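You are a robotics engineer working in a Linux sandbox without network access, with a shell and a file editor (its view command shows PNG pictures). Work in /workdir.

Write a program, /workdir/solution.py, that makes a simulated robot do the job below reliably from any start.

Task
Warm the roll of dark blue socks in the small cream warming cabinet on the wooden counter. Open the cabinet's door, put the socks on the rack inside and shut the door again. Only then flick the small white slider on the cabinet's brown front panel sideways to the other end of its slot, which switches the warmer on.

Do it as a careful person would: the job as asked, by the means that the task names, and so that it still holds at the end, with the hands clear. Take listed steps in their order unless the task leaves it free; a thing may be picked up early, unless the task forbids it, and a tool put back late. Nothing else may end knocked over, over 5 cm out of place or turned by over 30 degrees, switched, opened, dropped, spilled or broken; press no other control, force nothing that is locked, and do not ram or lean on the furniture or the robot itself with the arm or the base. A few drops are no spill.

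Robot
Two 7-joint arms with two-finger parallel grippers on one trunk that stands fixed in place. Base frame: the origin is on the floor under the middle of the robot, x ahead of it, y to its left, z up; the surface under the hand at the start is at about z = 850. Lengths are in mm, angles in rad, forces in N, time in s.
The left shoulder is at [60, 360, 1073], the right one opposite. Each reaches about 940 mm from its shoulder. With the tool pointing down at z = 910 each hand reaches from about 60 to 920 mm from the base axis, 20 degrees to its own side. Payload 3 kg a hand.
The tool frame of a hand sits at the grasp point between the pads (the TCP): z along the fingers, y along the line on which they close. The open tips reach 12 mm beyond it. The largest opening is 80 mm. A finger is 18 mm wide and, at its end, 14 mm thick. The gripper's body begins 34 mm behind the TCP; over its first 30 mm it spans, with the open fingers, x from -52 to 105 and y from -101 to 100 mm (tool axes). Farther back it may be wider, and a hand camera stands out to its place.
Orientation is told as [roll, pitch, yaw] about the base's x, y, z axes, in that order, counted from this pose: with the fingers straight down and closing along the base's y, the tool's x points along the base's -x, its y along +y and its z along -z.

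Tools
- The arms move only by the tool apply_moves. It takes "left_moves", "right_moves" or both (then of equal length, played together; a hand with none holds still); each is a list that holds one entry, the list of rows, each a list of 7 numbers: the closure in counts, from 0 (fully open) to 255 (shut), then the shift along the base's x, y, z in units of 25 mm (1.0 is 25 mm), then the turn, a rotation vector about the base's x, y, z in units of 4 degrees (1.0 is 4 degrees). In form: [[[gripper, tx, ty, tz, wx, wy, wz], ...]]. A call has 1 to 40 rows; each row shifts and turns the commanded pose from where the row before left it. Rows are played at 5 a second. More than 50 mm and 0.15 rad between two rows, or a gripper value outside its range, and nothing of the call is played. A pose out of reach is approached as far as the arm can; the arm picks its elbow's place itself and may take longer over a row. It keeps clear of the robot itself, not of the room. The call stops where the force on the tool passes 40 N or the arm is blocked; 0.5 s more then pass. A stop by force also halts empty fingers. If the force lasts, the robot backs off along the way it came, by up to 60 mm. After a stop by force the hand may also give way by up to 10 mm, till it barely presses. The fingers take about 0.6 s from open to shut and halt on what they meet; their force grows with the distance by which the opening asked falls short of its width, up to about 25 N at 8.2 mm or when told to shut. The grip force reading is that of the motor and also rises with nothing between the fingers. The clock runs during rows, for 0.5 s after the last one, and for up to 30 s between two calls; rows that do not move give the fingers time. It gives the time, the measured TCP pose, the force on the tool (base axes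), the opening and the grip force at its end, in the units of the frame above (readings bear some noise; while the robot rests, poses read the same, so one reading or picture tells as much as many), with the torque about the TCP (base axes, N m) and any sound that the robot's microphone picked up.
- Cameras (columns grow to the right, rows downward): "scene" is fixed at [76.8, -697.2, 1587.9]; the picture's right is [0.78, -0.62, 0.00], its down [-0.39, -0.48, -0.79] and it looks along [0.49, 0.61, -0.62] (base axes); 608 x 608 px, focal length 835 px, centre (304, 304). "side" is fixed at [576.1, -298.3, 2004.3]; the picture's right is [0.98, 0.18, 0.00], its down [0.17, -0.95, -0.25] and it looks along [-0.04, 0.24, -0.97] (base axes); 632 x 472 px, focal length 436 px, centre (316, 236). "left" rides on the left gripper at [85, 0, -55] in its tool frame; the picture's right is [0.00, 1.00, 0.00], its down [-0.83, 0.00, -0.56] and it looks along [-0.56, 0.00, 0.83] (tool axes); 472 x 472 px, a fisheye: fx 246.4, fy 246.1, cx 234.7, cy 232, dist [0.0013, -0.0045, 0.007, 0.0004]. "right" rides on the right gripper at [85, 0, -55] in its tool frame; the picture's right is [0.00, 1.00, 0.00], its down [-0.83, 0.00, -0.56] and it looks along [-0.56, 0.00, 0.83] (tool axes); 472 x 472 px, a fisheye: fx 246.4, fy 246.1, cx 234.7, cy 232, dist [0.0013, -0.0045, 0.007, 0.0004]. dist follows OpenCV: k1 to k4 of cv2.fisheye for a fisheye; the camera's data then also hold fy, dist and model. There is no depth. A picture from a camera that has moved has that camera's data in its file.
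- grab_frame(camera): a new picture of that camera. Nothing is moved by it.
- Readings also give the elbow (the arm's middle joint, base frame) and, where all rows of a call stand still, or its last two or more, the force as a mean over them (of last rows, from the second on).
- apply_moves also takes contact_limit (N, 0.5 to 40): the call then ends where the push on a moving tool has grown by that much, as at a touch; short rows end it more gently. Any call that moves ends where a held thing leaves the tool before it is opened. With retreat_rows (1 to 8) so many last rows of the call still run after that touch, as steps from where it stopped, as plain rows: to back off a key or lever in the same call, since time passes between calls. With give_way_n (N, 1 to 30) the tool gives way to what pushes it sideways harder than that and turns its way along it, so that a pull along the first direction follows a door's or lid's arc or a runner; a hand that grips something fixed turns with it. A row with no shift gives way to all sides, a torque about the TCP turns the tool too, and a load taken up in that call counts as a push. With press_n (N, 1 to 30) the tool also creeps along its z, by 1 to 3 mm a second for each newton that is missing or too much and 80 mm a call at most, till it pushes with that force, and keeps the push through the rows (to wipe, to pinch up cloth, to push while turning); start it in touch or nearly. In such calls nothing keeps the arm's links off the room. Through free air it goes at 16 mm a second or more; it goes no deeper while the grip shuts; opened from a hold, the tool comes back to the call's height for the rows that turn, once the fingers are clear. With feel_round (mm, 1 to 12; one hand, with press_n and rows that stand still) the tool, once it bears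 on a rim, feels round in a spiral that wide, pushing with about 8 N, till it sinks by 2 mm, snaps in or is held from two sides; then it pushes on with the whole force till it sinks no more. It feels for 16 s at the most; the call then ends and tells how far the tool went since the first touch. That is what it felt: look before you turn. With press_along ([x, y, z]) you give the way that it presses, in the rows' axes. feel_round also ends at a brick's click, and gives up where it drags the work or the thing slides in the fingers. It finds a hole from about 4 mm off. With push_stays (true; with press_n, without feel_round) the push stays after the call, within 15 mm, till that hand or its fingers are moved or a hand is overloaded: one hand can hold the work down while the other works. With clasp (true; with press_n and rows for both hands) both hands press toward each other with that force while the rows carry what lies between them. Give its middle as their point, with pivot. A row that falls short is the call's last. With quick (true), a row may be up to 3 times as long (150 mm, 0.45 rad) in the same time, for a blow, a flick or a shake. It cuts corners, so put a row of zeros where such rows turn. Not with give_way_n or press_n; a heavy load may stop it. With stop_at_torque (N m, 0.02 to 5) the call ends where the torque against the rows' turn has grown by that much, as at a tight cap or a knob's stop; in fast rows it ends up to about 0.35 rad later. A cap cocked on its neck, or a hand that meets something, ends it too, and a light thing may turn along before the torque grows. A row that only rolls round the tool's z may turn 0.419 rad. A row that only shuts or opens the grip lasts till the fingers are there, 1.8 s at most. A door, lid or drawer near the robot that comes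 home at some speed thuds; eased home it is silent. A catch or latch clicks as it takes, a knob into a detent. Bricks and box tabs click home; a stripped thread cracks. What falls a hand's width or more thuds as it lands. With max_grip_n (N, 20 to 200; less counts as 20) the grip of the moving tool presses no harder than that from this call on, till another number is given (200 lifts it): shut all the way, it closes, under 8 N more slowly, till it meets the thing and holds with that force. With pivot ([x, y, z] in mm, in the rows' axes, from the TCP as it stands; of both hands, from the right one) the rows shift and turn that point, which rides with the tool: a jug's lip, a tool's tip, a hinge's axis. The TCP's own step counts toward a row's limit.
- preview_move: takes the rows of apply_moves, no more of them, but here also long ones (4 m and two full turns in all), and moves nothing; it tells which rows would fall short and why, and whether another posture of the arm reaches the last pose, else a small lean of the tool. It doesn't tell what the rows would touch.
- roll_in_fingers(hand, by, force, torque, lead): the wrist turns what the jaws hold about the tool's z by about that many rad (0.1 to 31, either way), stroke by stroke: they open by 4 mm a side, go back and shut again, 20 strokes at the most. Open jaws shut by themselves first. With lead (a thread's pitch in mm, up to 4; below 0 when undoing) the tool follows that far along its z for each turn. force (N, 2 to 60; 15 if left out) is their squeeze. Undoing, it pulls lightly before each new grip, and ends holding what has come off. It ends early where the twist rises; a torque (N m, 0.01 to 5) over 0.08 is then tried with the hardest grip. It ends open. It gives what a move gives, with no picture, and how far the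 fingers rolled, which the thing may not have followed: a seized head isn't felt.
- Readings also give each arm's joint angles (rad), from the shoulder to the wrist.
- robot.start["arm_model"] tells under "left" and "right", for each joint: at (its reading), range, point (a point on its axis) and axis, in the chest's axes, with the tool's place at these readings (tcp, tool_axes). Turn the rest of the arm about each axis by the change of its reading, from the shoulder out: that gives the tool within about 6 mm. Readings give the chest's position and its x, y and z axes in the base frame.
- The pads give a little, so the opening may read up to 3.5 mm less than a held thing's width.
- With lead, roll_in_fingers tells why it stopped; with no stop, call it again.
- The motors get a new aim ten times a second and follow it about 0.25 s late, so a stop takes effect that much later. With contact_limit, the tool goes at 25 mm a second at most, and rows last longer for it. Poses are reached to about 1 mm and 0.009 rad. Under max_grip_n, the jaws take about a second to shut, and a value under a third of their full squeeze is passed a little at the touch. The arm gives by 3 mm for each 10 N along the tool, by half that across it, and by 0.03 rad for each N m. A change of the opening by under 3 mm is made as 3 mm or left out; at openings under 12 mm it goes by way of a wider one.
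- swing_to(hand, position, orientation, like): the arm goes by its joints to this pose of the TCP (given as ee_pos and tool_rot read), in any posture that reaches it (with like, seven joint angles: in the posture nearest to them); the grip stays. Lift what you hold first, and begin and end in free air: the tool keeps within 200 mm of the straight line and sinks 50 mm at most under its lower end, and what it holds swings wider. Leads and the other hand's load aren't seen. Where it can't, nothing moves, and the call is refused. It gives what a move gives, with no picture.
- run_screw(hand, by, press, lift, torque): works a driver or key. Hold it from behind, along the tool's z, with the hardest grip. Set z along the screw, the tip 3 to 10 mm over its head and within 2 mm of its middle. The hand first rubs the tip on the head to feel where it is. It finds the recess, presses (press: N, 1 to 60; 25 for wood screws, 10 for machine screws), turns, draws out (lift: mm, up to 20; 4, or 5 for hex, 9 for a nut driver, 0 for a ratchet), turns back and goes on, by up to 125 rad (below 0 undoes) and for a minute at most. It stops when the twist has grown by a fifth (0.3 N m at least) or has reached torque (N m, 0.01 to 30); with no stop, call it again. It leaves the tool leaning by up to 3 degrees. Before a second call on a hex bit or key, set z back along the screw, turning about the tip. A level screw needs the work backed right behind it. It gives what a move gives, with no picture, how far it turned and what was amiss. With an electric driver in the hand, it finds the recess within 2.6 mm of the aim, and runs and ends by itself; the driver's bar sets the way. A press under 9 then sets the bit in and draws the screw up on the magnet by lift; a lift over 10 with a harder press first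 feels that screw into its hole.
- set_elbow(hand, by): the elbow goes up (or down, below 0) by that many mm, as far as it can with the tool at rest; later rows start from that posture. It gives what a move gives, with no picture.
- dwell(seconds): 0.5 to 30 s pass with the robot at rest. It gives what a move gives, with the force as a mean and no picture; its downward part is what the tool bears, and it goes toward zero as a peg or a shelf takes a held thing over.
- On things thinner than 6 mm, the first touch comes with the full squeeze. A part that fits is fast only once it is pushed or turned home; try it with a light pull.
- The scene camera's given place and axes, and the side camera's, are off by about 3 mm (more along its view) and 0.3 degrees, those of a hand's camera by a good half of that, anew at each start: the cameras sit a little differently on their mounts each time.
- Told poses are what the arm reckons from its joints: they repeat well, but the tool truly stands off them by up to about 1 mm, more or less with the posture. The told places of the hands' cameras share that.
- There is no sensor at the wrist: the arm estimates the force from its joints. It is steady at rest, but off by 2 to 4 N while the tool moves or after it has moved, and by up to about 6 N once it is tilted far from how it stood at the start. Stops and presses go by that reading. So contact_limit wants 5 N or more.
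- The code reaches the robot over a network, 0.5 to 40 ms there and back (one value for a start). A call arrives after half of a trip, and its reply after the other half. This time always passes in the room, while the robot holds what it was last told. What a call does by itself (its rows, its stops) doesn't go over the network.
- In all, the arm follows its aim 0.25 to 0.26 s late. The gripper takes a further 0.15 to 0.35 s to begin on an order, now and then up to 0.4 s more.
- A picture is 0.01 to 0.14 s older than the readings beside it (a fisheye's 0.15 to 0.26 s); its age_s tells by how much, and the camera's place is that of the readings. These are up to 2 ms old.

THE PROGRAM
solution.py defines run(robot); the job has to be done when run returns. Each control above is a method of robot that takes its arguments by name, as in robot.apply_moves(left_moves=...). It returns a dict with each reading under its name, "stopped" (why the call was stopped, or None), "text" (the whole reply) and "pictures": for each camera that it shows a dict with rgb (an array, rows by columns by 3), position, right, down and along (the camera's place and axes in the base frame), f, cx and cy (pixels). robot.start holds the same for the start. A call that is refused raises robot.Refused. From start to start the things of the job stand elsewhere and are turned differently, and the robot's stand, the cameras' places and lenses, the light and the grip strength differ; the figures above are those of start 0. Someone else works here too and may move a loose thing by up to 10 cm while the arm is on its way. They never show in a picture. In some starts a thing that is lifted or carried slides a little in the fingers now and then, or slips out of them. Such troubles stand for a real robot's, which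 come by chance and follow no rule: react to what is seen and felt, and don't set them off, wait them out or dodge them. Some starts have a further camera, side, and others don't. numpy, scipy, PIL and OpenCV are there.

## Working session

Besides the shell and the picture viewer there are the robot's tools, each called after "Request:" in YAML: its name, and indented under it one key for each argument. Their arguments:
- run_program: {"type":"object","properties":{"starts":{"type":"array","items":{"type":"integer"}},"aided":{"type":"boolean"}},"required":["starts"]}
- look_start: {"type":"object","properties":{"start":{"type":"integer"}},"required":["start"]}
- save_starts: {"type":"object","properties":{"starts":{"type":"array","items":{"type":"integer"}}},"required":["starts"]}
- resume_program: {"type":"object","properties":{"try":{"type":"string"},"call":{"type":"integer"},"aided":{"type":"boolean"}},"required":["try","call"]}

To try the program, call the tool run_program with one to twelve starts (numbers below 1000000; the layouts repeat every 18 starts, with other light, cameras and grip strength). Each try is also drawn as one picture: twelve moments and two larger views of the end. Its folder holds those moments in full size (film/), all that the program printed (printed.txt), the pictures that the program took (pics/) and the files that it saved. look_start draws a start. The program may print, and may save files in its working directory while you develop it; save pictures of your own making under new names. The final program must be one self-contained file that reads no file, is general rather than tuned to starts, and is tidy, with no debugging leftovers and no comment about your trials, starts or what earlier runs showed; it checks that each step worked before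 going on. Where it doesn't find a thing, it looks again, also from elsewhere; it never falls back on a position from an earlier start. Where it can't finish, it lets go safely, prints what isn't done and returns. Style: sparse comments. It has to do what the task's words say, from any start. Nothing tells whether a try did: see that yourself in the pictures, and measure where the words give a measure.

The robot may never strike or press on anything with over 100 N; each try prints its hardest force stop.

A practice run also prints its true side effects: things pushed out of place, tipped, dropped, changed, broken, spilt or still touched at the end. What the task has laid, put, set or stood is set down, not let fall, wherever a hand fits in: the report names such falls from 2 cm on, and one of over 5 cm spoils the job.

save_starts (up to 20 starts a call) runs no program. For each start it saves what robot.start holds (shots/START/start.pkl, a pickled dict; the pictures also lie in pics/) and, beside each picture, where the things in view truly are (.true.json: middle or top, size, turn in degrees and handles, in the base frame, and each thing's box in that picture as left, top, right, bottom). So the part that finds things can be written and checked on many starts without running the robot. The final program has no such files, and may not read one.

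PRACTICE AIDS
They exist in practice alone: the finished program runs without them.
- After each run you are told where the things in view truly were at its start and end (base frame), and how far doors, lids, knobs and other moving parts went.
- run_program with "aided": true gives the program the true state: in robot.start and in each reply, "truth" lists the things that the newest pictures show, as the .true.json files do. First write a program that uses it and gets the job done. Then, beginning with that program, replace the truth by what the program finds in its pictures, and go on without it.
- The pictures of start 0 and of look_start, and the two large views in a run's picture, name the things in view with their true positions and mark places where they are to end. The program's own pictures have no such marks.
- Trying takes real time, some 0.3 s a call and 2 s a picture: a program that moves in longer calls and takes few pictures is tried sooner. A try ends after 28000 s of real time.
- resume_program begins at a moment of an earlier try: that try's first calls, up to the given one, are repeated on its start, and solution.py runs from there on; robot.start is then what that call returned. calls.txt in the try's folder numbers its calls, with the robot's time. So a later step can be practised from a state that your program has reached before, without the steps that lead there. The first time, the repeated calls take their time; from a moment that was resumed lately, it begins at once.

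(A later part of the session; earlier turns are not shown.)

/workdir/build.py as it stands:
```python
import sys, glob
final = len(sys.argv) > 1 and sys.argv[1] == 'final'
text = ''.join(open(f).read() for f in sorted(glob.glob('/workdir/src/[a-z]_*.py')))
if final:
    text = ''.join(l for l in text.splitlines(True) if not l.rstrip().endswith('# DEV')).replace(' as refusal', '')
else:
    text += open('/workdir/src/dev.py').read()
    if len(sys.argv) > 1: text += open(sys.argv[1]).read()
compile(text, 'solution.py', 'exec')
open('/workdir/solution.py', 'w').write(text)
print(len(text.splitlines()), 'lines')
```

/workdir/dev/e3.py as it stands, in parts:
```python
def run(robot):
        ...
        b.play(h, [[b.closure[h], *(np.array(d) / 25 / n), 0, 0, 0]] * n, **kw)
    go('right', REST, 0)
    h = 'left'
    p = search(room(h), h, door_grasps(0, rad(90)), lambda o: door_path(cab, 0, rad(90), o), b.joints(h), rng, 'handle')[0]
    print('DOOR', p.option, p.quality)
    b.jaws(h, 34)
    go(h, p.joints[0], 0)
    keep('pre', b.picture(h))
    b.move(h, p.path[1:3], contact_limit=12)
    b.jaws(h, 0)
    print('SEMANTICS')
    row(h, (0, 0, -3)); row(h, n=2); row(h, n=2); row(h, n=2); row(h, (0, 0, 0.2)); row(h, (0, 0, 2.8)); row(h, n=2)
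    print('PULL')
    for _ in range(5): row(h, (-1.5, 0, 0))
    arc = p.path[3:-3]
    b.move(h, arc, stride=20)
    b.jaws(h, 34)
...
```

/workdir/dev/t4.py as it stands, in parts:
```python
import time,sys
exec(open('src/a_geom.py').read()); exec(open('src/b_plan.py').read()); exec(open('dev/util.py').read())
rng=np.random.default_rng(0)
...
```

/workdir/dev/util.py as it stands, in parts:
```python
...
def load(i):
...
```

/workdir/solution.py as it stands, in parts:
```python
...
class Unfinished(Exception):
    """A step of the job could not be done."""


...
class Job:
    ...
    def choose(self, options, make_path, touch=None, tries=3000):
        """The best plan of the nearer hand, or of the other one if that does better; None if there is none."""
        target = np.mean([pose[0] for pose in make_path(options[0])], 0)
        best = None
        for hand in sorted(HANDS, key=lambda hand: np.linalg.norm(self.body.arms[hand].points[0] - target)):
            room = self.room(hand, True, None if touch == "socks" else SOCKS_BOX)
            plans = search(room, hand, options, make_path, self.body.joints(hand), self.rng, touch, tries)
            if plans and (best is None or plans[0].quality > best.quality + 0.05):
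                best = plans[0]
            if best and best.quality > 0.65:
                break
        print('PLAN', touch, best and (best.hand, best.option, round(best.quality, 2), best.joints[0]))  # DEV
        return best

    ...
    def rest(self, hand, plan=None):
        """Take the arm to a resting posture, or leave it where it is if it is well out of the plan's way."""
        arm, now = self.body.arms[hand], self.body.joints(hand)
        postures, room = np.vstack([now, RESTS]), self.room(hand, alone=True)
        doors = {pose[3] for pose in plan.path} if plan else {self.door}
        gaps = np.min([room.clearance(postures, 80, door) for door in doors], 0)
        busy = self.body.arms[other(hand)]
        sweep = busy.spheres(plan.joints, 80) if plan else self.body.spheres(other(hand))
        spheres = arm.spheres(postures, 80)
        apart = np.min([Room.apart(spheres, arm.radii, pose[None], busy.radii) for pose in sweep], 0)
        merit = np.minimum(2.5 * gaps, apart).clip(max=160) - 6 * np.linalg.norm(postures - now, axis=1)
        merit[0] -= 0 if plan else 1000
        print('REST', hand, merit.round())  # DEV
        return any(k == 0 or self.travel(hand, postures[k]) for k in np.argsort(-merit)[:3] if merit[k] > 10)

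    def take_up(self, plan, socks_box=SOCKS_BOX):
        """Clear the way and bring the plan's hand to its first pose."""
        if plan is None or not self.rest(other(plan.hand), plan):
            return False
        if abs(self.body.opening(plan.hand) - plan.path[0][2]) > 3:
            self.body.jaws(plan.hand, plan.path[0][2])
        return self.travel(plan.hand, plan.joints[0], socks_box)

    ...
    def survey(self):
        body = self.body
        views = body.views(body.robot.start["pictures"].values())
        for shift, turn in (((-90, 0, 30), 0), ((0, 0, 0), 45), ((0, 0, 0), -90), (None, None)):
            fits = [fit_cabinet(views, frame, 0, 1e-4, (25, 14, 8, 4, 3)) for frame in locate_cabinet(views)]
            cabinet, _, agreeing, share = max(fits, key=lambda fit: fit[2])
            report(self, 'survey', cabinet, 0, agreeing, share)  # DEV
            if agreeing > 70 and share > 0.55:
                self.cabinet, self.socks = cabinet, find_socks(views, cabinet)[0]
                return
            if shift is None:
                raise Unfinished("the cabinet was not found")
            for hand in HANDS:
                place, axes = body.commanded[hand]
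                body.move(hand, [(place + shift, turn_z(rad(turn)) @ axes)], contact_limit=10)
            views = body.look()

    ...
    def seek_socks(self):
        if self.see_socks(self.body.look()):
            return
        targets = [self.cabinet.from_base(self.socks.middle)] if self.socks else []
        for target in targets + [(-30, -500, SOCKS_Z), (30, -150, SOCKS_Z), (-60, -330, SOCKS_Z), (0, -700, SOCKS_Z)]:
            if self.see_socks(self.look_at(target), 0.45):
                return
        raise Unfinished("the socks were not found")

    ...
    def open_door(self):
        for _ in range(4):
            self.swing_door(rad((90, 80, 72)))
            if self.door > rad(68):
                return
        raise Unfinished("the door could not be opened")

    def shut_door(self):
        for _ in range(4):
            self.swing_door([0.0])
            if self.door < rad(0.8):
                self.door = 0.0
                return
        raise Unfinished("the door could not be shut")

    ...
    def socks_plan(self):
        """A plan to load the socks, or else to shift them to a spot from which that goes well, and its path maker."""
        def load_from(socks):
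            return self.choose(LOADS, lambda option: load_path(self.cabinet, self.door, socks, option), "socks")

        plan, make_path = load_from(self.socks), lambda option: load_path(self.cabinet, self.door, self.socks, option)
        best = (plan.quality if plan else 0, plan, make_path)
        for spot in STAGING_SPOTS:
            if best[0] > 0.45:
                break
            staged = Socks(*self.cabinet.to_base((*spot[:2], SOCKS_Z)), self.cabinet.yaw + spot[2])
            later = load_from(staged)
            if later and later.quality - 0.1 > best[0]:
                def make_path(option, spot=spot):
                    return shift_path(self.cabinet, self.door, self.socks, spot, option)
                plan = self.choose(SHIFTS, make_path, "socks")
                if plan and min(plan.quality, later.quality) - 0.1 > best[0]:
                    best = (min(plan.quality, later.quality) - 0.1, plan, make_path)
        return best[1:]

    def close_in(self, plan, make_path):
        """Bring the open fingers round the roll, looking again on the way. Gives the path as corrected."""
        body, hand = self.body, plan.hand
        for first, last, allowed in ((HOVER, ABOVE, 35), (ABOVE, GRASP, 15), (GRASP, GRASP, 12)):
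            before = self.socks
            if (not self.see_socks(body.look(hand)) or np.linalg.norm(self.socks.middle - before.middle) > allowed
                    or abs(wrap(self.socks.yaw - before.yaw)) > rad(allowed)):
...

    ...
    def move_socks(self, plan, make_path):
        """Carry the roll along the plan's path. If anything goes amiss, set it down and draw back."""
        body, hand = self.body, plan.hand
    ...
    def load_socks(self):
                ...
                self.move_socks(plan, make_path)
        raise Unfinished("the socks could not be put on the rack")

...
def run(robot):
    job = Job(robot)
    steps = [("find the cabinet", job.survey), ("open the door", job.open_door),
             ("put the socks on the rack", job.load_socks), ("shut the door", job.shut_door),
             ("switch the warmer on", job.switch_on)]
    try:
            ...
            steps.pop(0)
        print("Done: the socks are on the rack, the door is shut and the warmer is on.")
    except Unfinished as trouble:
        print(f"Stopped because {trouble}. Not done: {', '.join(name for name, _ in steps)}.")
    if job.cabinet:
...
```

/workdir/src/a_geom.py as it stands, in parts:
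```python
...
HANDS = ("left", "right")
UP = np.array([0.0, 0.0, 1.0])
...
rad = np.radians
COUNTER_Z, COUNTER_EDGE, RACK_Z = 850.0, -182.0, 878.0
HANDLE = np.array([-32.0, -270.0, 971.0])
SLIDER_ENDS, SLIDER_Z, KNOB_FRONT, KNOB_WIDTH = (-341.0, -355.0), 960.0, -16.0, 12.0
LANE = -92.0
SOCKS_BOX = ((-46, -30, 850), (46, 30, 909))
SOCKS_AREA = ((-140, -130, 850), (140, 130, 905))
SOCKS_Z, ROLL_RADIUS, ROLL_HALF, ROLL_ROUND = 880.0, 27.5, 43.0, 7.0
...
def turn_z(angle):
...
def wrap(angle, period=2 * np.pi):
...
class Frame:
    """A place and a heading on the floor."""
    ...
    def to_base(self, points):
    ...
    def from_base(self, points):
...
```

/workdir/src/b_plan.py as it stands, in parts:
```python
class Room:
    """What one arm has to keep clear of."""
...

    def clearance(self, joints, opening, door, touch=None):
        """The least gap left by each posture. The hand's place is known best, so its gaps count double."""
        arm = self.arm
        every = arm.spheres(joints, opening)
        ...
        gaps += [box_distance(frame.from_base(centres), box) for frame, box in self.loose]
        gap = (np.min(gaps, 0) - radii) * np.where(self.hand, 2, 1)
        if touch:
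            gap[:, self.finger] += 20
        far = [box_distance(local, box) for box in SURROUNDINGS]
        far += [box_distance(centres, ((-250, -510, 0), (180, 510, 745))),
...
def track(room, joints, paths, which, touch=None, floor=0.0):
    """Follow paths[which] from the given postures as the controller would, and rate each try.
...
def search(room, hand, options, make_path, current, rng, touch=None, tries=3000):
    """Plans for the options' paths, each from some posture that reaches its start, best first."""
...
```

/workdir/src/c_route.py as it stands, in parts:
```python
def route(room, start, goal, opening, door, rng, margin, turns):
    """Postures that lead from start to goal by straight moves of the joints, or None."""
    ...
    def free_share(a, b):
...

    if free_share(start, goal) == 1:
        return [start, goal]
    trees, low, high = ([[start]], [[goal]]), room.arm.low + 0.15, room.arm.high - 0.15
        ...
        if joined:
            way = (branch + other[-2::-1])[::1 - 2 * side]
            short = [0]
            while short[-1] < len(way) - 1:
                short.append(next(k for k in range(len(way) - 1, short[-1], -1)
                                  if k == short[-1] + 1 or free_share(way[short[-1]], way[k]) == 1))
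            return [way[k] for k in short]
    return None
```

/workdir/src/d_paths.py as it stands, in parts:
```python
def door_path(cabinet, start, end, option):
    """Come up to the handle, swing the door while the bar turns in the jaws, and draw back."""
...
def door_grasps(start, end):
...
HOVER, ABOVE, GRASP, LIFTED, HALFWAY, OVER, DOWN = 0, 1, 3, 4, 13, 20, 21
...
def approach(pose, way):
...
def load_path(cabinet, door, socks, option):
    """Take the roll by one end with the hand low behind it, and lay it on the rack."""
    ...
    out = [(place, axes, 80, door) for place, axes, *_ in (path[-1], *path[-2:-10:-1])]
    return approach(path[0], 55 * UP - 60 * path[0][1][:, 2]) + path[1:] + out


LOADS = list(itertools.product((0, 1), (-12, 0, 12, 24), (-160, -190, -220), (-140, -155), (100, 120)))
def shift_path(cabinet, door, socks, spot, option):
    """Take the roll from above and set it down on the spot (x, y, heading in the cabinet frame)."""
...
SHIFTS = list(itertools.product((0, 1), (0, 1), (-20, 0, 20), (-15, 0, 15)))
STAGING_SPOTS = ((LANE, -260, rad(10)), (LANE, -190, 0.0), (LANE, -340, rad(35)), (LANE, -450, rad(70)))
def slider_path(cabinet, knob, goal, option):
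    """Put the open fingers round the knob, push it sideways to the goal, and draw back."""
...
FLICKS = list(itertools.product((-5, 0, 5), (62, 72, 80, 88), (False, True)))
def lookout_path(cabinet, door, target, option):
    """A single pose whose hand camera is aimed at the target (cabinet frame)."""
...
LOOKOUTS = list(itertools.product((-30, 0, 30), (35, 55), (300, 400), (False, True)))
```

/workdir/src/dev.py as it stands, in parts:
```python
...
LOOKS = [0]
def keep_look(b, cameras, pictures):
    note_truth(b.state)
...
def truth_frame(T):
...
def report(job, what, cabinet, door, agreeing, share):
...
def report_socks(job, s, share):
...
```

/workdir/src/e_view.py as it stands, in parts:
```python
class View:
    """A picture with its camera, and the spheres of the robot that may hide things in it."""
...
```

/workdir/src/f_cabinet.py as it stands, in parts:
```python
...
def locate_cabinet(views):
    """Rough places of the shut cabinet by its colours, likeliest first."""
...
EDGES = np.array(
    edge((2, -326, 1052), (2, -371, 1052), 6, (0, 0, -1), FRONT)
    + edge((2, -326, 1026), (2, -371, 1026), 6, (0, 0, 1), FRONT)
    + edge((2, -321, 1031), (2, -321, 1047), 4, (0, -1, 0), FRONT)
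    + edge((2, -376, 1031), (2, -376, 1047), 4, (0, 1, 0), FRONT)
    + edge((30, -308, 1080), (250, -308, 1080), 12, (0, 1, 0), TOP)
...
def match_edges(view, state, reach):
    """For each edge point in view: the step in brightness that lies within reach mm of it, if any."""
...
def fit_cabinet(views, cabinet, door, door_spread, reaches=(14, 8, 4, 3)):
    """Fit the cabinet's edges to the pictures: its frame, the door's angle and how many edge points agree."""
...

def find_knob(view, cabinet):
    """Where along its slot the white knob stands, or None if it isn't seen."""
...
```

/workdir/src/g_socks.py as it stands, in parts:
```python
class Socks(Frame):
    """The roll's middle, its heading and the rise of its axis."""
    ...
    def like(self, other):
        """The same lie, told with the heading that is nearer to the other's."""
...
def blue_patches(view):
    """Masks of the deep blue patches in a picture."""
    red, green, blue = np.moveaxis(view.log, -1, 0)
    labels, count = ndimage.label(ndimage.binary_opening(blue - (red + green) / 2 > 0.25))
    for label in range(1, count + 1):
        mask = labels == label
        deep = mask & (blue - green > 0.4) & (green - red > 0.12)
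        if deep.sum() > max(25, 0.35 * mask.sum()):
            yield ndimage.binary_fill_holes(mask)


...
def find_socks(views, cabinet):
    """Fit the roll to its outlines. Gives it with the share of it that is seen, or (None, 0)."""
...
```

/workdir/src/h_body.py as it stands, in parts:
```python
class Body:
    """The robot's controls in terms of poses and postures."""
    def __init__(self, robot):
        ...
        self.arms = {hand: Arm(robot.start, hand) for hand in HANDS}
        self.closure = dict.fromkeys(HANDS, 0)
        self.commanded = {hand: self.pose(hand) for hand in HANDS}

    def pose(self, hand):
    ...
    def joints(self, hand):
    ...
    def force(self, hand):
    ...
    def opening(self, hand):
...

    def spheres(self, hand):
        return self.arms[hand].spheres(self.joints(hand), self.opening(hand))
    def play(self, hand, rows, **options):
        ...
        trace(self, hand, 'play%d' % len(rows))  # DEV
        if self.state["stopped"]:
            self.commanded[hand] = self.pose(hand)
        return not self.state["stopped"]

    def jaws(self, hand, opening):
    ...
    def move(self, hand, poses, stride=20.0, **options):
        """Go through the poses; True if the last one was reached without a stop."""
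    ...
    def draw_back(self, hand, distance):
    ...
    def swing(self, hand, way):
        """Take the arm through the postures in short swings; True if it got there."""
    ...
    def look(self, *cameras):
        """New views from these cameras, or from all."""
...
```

```bash
cd /workdir && python3 - <<'EOF'
import re
def sub(f, a, b):
    s=open(f).read(); assert a in s, (f, a); open(f,'w').write(s.replace(a,b))
# masks
sub('src/g_socks.py', '''    """Masks of the deep blue patches in a picture."""
    red, green, blue = np.moveaxis(view.log, -1, 0)
    labels, count = ndimage.label(ndimage.binary_opening(blue - (red + green) / 2 > 0.25))
    for label in range(1, count + 1):
        mask = labels == label
        deep = mask & (blue - green > 0.4) & (green - red > 0.12)
        if deep.sum() > max(25, 0.35 * mask.sum()):
            yield ndimage.binary_fill_holes(mask)
''','''    """Masks of the deep blue patches in a picture, with their parts that shade turns black."""
    red, green, blue = np.moveaxis(view.log, -1, 0)
    bluish = ndimage.binary_opening(blue - (red + green) / 2 > 0.25)
    deep = bluish & (blue - green > 0.35) & (green - red > 0.08)
    black = view.free & (red < np.log(14)) & (blue > red - 0.1)
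    labels, _ = ndimage.label(bluish | ndimage.binary_opening(black))
    for label in np.flatnonzero(np.bincount(labels[deep], minlength=1) > 25):
        mask = labels == label
        core = mask & bluish
        if deep[mask].sum() > 0.25 * core.sum():
            near = ndimage.distance_transform_edt(~core) < 0.3 * np.sqrt(core.sum())
            yield ndimage.binary_fill_holes(mask & near)
''')
# routes
sub('src/c_route.py', '''            way = (branch + other[-2::-1])[::1 - 2 * side]
            short = [0]
            while short[-1] < len(way) - 1:
                short.append(next(k for k in range(len(way) - 1, short[-1], -1)
                                  if k == short[-1] + 1 or free_share(way[short[-1]], way[k]) == 1))
            return [way[k] for k in short]
''','''            way = (branch + other[-2::-1])[::1 - 2 * side]
            return tauten(tauten(way)[::-1])[::-1]
''')
sub('src/c_route.py', '''    if free_share(start, goal) == 1:
''','''    def tauten(way):
        steps = [way[0]] + [step for a, b in zip(way, way[1:]) for step in np.linspace(a, b, 6)[1:]]
        short = [0]
        while short[-1] < len(steps) - 1:
            short.append(next(k for k in range(len(steps) - 1, short[-1], -1)
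                              if k == short[-1] + 1 or free_share(steps[short[-1]], steps[k]) == 1))
        return [steps[k] for k in short]

    if free_share(start, goal) == 1:
''')
sub('src/b_plan.py', '''    def clearance(self, joints, opening, door, touch=None):
        """The least gap left by each posture. The hand's place is known best, so its gaps count double."""
''','''    def clearance(self, joints, opening, door, touch=None):
        """The least gap left by each posture. Close work is guided by sight, so then the hand's gaps count double."""
''')
sub('src/b_plan.py', '''        gap = (np.min(gaps, 0) - radii) * np.where(self.hand, 2, 1)
        if touch:
            gap[:, self.finger] += 20
''','''        gap = np.min(gaps, 0) - radii
        if touch:
            gap = gap * np.where(self.hand, 2, 1) + 20 * self.finger
''')
sub('src/h_body.py', '''        self.closure = dict.fromkeys(HANDS, 0)
''','''        self.closure, self.clicks = dict.fromkeys(HANDS, 0), 0
''')
sub('src/h_body.py', '''        if self.state["stopped"]:
            self.commanded[hand] = self.pose(hand)
''','''        self.clicks += "click" in self.state["text"]
        if self.state["stopped"]:
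            self.commanded[hand] = self.pose(hand)
''')
sub('src/h_body.py', '''    def spheres(self, hand):''','''    def grips(self, hand, least, most):
        return least < self.opening(hand) < most and self.state[hand + "_gripper_force"] > 4

    def spheres(self, hand):''')
sub('src/d_paths.py', '''    return approach(path[0], 55 * UP - 60 * path[0][1][:, 2]) + path[1:] + out
''','''    way = 55 * UP - 60 * path[0][1][:, 2] if x < 15 else 20 * UP - 110 * turn_z(cabinet.yaw + yaw)[:, 0]
    return approach(path[0], way) + path[1:] + out
''')
sub('src/f_cabinet.py', '''def find_knob(view, cabinet):''','''def find_door(views, cabinet):
    """The door's angle that its edges bear out best."""
    def support(angle):
        matches = [match_edges(view, np.array([*cabinet.origin[:2], cabinet.yaw, angle, 0]), 7) for view in views]
        return sum((2 * found - 1.0)[seen & (EDGES[:, 12] > 0)].sum() for seen, found, *_ in matches)

    angles = rad(np.arange(0, 106, 1.5))
    rough = angles[np.argmax(ndimage.gaussian_filter1d([support(angle) for angle in angles], 0.8))]
    return max(0.0, fit_cabinet(views, cabinet, rough, 0.03, (6, 4, 3))[1])


def find_knob(view, cabinet):''')
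EOF
cat > src/i_job.py <<'EOF'


class Unfinished(Exception):
    """A step of the job could not be done."""


RESTS = np.array([(turn, lean, 0, elbow, 0, wrist, 0) for turn in (0.2, -0.25, -0.7, -1.15)
                  for lean, elbow, wrist in ((-0.5, 2.2, 1.4), (-0.9, 2.5, 1.5))])


def other(hand):
    return HANDS[hand == HANDS[0]]


class Job:
    def __init__(self, robot):
        self.body, self.rng = Body(robot), np.random.default_rng(0)
        self.cabinet, self.door, self.socks, self.loaded = None, 0.0, None, False

    # Planning and getting about

    def room(self, hand, alone=False, socks_box=SOCKS_BOX):
        loose = [(self.socks, socks_box)] if self.socks and socks_box and not self.loaded else []
        other_arm = None if alone else self.body.spheres(other(hand))
        return Room(self.body.arms[hand], self.cabinet, other_arm, loose, hollow=self.door > 0.5)

    def choose(self, options, make_path, touch=None, tries=3000):
        """The best plan of the nearer hand, or of the other one if that does better; None if there is none."""
        body, best = self.body, None
        places = np.array([pose[0] for pose in make_path(options[0])])
        for hand in sorted(HANDS, key=lambda hand: 2 * np.linalg.norm(body.arms[hand].points[0] - places.mean(0))
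                           + np.linalg.norm(body.pose(hand)[0] - places[0])):
            room = self.room(hand, True, None if touch == "socks" else SOCKS_BOX)
            plans = search(room, hand, options, make_path, body.joints(hand), self.rng, touch, tries)
            if plans and (best is None or plans[0].quality > best.quality + 0.05):
                best = plans[0]
            if best and best.quality > 0.65:
                break
        print('PLAN', touch, best and (best.hand, best.option, round(best.quality, 2), best.joints[0]))  # DEV
        return best

    def can_follow(self, hand, path, touch):
        room = self.room(hand, socks_box=None if touch == "socks" else SOCKS_BOX)
        quality = track(room, self.body.joints(hand)[None], [path], np.zeros(1, int), touch)[1][0]
        print('FOLLOW', round(quality, 2))  # DEV
        return quality > 0

    def travel(self, hand, goal, socks_box=SOCKS_BOX):
        for margin, turns in ((42, 400), (28, 1000), (18, 1200)):
            way = route(self.room(hand, socks_box=socks_box), self.body.joints(hand), goal,
                        self.body.opening(hand), self.door, self.rng, margin, turns)
            print('ROUTE', hand, margin, way and len(way))  # DEV
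            if way and self.body.swing(hand, way):
                return True
        return False

    def rest(self, hand, plan=None):
        """Take the arm to a resting posture, or leave it where it is if it is well out of the plan's way."""
        arm, now = self.body.arms[hand], self.body.joints(hand)
        postures, room = np.vstack([now, RESTS]), self.room(hand, alone=True)
        doors = {pose[3] for pose in plan.path} if plan else {self.door}
        gaps = np.min([room.clearance(postures, 80, door) for door in doors], 0)
        busy = self.body.arms[other(hand)]
        sweep = busy.spheres(plan.joints, 80) if plan else self.body.spheres(other(hand))
        spheres = arm.spheres(postures, 80)
        apart = np.min([Room.apart(spheres, arm.radii, pose[None], busy.radii) for pose in sweep], 0)
        merit = np.minimum(4 * gaps, apart).clip(max=140) - 8 * np.linalg.norm(postures - now, axis=1)
        merit[0] -= 0 if plan else 1000
        print('REST', hand, merit.round())  # DEV
        return any(k == 0 or self.travel(hand, postures[k]) for k in np.argsort(-merit)[:3] if merit[k] > 10)

    def take_up(self, plan, socks_box=SOCKS_BOX):
        """Clear the way and bring the plan's hand to its first pose."""
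        if plan is None or not self.rest(other(plan.hand), plan):
            return False
        if abs(self.body.opening(plan.hand) - plan.path[0][2]) > 3:
            self.body.jaws(plan.hand, plan.path[0][2])
        return self.travel(plan.hand, plan.joints[0], socks_box)

    def look_at(self, target):
        plan = self.choose(LOOKOUTS, lambda option: lookout_path(self.cabinet, self.door, target, option), tries=800)
        return self.body.look(plan.hand) if self.take_up(plan) else []

    # Finding things

    def locate(self, views):
        fits = [fit_cabinet(views, frame, 0, 1e-4, (25, 14, 8, 4, 3)) for frame in locate_cabinet(views)]
        cabinet, _, agreeing, share = max(fits, key=lambda fit: fit[2])
        report(self, 'survey', cabinet, 0, agreeing, share)  # DEV
        if agreeing < 70 or share < 0.55:
            return False
        self.cabinet = cabinet
        self.see_socks(views)
        return True

    def survey(self):
        body = self.body
        if self.locate(body.views(body.robot.start["pictures"].values())):
            return
        for shift, turn in (((-90, 0, 30), 0), ((0, 0, 0), 45), ((0, 0, 0), -90)):
            for hand in HANDS:
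                place, axes = body.commanded[hand]
                body.move(hand, [(place + shift, turn_z(rad(turn)) @ axes)], contact_limit=10)
            if self.locate(body.look()):
                return
        raise Unfinished("the cabinet was not found")

    def refit(self, views):
        """Correct the shut cabinet's place from close views."""
        cabinet, _, agreeing, share = fit_cabinet(views, self.cabinet, 0, 1e-4)
        report(self, 'refit', cabinet, 0, agreeing, share)  # DEV
        if agreeing > 25 and share > 0.55:
            self.cabinet = cabinet

    def see_socks(self, views, share_needed=0.6):
        socks, share = find_socks(views, self.cabinet)
        report_socks(self, socks, share)  # DEV
        if share < share_needed:
            return False
        self.socks = socks.like(self.socks) if self.socks else socks
        return True

    def seek_socks(self):
        if self.see_socks(self.body.look()):
            return
        targets = [self.cabinet.from_base(self.socks.middle)] if self.socks else []
        for target in targets + [(-30, -500, SOCKS_Z), (30, -150, SOCKS_Z), (-60, -330, SOCKS_Z), (0, -700, SOCKS_Z)]:
            if self.see_socks(self.look_at(target), 0.45):
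                return
        raise Unfinished("the socks were not found")

    # The door

    def door_plan(self, ends):
        plans = []
        for end in ends:
            plan = self.choose(door_grasps(self.door, end),
                               lambda option: door_path(self.cabinet, self.door, end, option), "handle")
            if plan and plan.quality > 0.4:
                return plan
            plans += [plan] if plan else []
        return max(plans, key=lambda plan: plan.quality, default=None)

    def handle_angle(self, hand):
        x, y, _ = self.cabinet.from_base(self.body.pose(hand)[0])
        return wrap(np.arctan2(HANDLE[1], HANDLE[0]) - np.arctan2(y, x))

    def push_till_click(self, hand, pose, way, depths):
        """Ease on beyond the pose until something clicks or resists hard; True if it clicked."""
        body, clicks, idle = self.body, self.body.clicks, self.body.force(hand)
        for depth in depths:
            body.move(hand, [(pose[0] + depth * way, pose[1])], stride=4)
            if body.clicks > clicks or (idle - body.force(hand)) @ way > 27:
                break
        return body.clicks > clicks

    def swing_door(self, ends):
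        """Swing the door by its handle to the first of these angles that an arm can reach; True if that was felt."""
        body, plan = self.body, self.door_plan(ends)
        if not self.take_up(plan):
            return False
        hand, end, done = plan.hand, plan.path[-1][3], False
        if self.door == 0:
            self.refit(body.look(hand))
        path = door_path(self.cabinet, self.door, end, plan.option)
        if not self.can_follow(hand, path, "handle") or not body.move(hand, path[:1]):
            return False
        if body.move(hand, path[1:3], contact_limit=10):
            body.jaws(hand, 0)
            if body.grips(hand, 6, 15):
                if end > 0:
                    done = body.move(hand, path[3:4], stride=4) and body.move(hand, path[4:-3], contact_limit=20)
                elif body.move(hand, path[3:-4], contact_limit=15):
                    done = self.push_till_click(hand, path[-4], self.cabinet.axes[:, 0], range(-9, 16, 3))
                done = done and body.grips(hand, 6, 15)
                self.door = max(0.0, self.handle_angle(hand))
            body.jaws(hand, 34)
        body.draw_back(hand, 60)
        body.look(hand)  # DEV
        return done

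    def see_door(self):
        views = self.body.look()
        self.door = find_door(views, self.cabinet)
        print('DOOR', np.degrees(self.door))  # DEV
        if self.door < rad(1.0):
            self.door = 0.0
            self.refit(views)

    def open_door(self):
        for _ in range(4):
            if self.swing_door(rad((90, 80, 72))):
                return
            self.see_door()
            if self.door > rad(70):
                return
        raise Unfinished("the door could not be opened")

    def shut_door(self):
        for _ in range(4):
            self.swing_door([0.0])
            self.see_door()
            if self.door == 0:
                return
        raise Unfinished("the door could not be shut")

    # The socks

    def socks_inside(self):
        ends = self.cabinet.from_base(self.socks.middle + np.outer((-1, 1), ROLL_HALF * self.socks.along))
        side = ROLL_RADIUS * np.sqrt(max(0.0, 1 - (self.socks.along @ self.cabinet.axes[:, 0]) ** 2))
        return self.socks.foot > RACK_Z - 10 and ends[:, 0].min() - side > 30 and -295 < ends[:, 1].mean() < -10

    def socks_plan(self):
        """A plan to load the socks, or else to shift them to a spot from which that goes well, and its path maker."""
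        def load_from(socks):
            return self.choose(LOADS, lambda option: load_path(self.cabinet, self.door, socks, option), "socks")

        plan, make_path = load_from(self.socks), lambda option: load_path(self.cabinet, self.door, self.socks, option)
        best = (plan.quality if plan else 0, plan, make_path)
        for spot in STAGING_SPOTS:
            if best[0] > 0.45:
                break
            staged = Socks(*self.cabinet.to_base((*spot[:2], SOCKS_Z)), self.cabinet.yaw + spot[2])
            later = load_from(staged)
            if later and later.quality - 0.1 > best[0]:
                def make_path(option, spot=spot):
                    return shift_path(self.cabinet, self.door, self.socks, spot, option)
                plan = self.choose(SHIFTS, make_path, "socks")
                if plan and min(plan.quality, later.quality) - 0.1 > best[0]:
                    best = (min(plan.quality, later.quality) - 0.1, plan, make_path)
        return best[1:]

    def close_in(self, plan, make_path):
        """Bring the open fingers round the roll, looking again on the way. Gives the path as corrected."""
        body, hand, path = self.body, plan.hand, None
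        for first, last, allowed in ((HOVER, ABOVE, 35), (ABOVE, GRASP, 15), (GRASP, GRASP, 12)):
            before = self.socks
            if (not self.see_socks(body.look(hand)) or np.linalg.norm(self.socks.middle - before.middle) > allowed
                    or abs(wrap(self.socks.yaw - before.yaw)) > rad(allowed)):
                break
            if first == GRASP:
                return path
            corrected = make_path(plan.option)
            if not self.can_follow(hand, corrected[first:], "socks"):
                break
            path = corrected
            if not body.move(hand, path[first:last + 1], contact_limit=8):
                break
        if path:
            body.move(hand, [path[HOVER]])
        return None

    def move_socks(self, plan, make_path):
        """Carry the roll along the plan's path. If anything goes amiss, set it down and draw back."""
        body, hand = self.body, plan.hand
        path = self.close_in(plan, make_path)
        if not path:
            return
        body.jaws(hand, 0)
        for first, last, options in ((LIFTED, LIFTED, {"stride": 10}), (LIFTED + 1, HALFWAY, {"stride": 16}),
                                     (HALFWAY + 1, OVER, {"contact_limit": 10})):
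            if not (body.grips(hand, 20, 72) and body.move(hand, path[first:last + 1], **options)):
                return self.back_out(hand, path)
            body.look(hand)  # DEV
        body.move(hand, [path[DOWN]], stride=4, contact_limit=6)
        body.jaws(hand, 80)
        body.move(hand, path[DOWN + 2:], contact_limit=12)

    def back_out(self, hand, path):
        body = self.body
        place, holding = body.pose(hand)[0], body.grips(hand, 20, 72)
        passed = int(np.argmin([np.linalg.norm(pose[0] - place) for pose in path[LIFTED:OVER + 1]])) + LIFTED
        if not holding:
            body.jaws(hand, 80)
        if passed > HALFWAY and self.cabinet.from_base(place)[0] > LANE + 15:
            body.move(hand, path[HALFWAY:passed][::-1], contact_limit=12)
        if holding:
            depth = body.pose(hand)[0][2] - path[GRASP][0][2] + self.socks.foot - COUNTER_Z
            body.shift(hand, -depth * UP, stride=4, contact_limit=6)
            body.jaws(hand, 80)
        way = body.commanded[hand][1] @ path[GRASP][1].T @ (path[HOVER][0] - path[GRASP][0])
        body.shift(hand, way * (1 if holding or passed == LIFTED else 0.7), contact_limit=12)

    def load_socks(self):
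        for _ in range(14):
            self.seek_socks()
            if self.socks_inside():
                self.loaded = True
                return
            plan, make_path = self.socks_plan()
            if self.take_up(plan, SOCKS_AREA):
                self.move_socks(plan, make_path)
        raise Unfinished("the socks could not be put on the rack")

    # The slider

    def see_knob(self, hand):
        views = self.body.look(hand)
        self.refit(views)
        knob = find_knob(views[0], self.cabinet)
        print('KNOB', knob)  # DEV
        return knob

    def switch_on(self):
        body, goal = self.body, None
        for _ in range(4):
            plan = self.choose(FLICKS, lambda option: slider_path(self.cabinet, *SLIDER_ENDS, option), "slider", 1000)
            knob = self.see_knob(plan.hand) if self.take_up(plan) else None
            if knob is None:
                continue
            hand = plan.hand
            goal = goal or max(SLIDER_ENDS, key=lambda end: abs(end - knob))
            if abs(knob - goal) > 3:
                path = slider_path(self.cabinet, knob, goal, plan.option)
                if not self.can_follow(hand, path, "slider") or not body.move(hand, path[:1]):
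                    continue
                if body.move(hand, path[1:3], contact_limit=8):
                    way = np.sign(goal - knob) * self.cabinet.axes[:, 1]
                    self.push_till_click(hand, path[3], way, (-11, -7, -3, 0, 2, 4, 6, 8))
                    body.move(hand, [(path[3][0] - 6 * way, path[3][1])])
                body.draw_back(hand, 60)
                knob = self.see_knob(hand)
            if knob is not None and abs(knob - goal) <= 3:
                self.rest(hand)
                return
        raise Unfinished("the slider could not be moved")


def run(robot):
    job = Job(robot)
    steps = [("find the cabinet", job.survey), ("open the door", job.open_door),
             ("put the socks on the rack", job.load_socks), ("shut the door", job.shut_door),
             ("switch the warmer on", job.switch_on)]
    try:
        while steps:
            print('STEP', steps[0][0])  # DEV
            steps[0][1]()
            steps.pop(0)
        print("Done: the socks are on the rack, the door is shut and the warmer is on.")
    except Unfinished as trouble:
        print(f"Stopped because {trouble}. Not done: {', '.join(name for name, _ in steps)}.")
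EOF
python3 build.py
cat >> dev/common.py <<'EOF'
def load_look(d, n):
    L = pickle.load(open(f'/workdir/runs/{d}/look{n:02d}.pkl', 'rb'))
    return L, {k: View(p, L['centres'], L['radii']) for k, p in L['pictures'].items()}
exec(open('/workdir/src/dev.py').read())
EOF
cat > dev/t12.py <<'EOF'
exec(open('/workdir/dev/common.py').read())
d=sys.argv[1]
for n in map(int,sys.argv[2:]):
    L,V=load_look(d,n); T=L['truth']; cab=truth_frame(T); t0=time.time()
    s,sh=find_socks(list(V.values()),cab); t=T['rolled socks']
    print(n,list(V),s and (Frame(*t['centre'][:2],rad(t['yaw'])).from_base(s.middle)-(0,-4.5,t['centre'][2])).round(1),round(sh,2),'door',T['towel warmer door']['now'],np.degrees(find_door(list(V.values()),cab)).round(1),round(time.time()-t0,1))
EOF
OMP_NUM_THREADS=1 python3 dev/t12.py 007_start0 1 2 3 4 5 6 8 9 10 11 12 16 17
```

```text
1220 lines
1 ['left'] [-2.8 -3.   0. ] 0.64 door 0.0 0.0 0.6
2 ['left'] None 0.0 door 89.9 88.9 0.5
3 ['scene', 'right', 'left', 'side'] [1.9 3.3 0. ] 0.98 door 89.9 89.1 2.3
4 ['right'] [-1.7 -0.1 -0.1] 1.0 door 89.9 0.0 0.6
5 ['right'] [-0.6  0.3 -0.1] 1.0 door 89.9 0.0 0.7
6 ['right'] [ 0.   1.3 -0.1] 1.0 door 89.9 0.0 0.6
8 ['right'] [ 0.5 -0.1  0.9] 0.66 door 89.9 28.5 0.7
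9 ['scene', 'right', 'left', 'side'] [-0.2 -1.2 -0. ] 1.0 door 89.9 88.7 2.4
10 ['left'] [-1.9  3.7 -0.1] 1.0 door 89.9 34.5 0.7
11 ['left'] [-1.6  3.6 -0.1] 1.0 door 89.9 28.5 0.7
12 ['left'] [-1.7  4.5 -0.2] 1.0 door 89.9 28.5 0.6
16 ['scene', 'right', 'left', 'side'] [8.2 1.3 0. ] 0.99 door 89.9 89.4 1.5
17 ['left'] None 0.0 door 0.0 0.0 0.3
```

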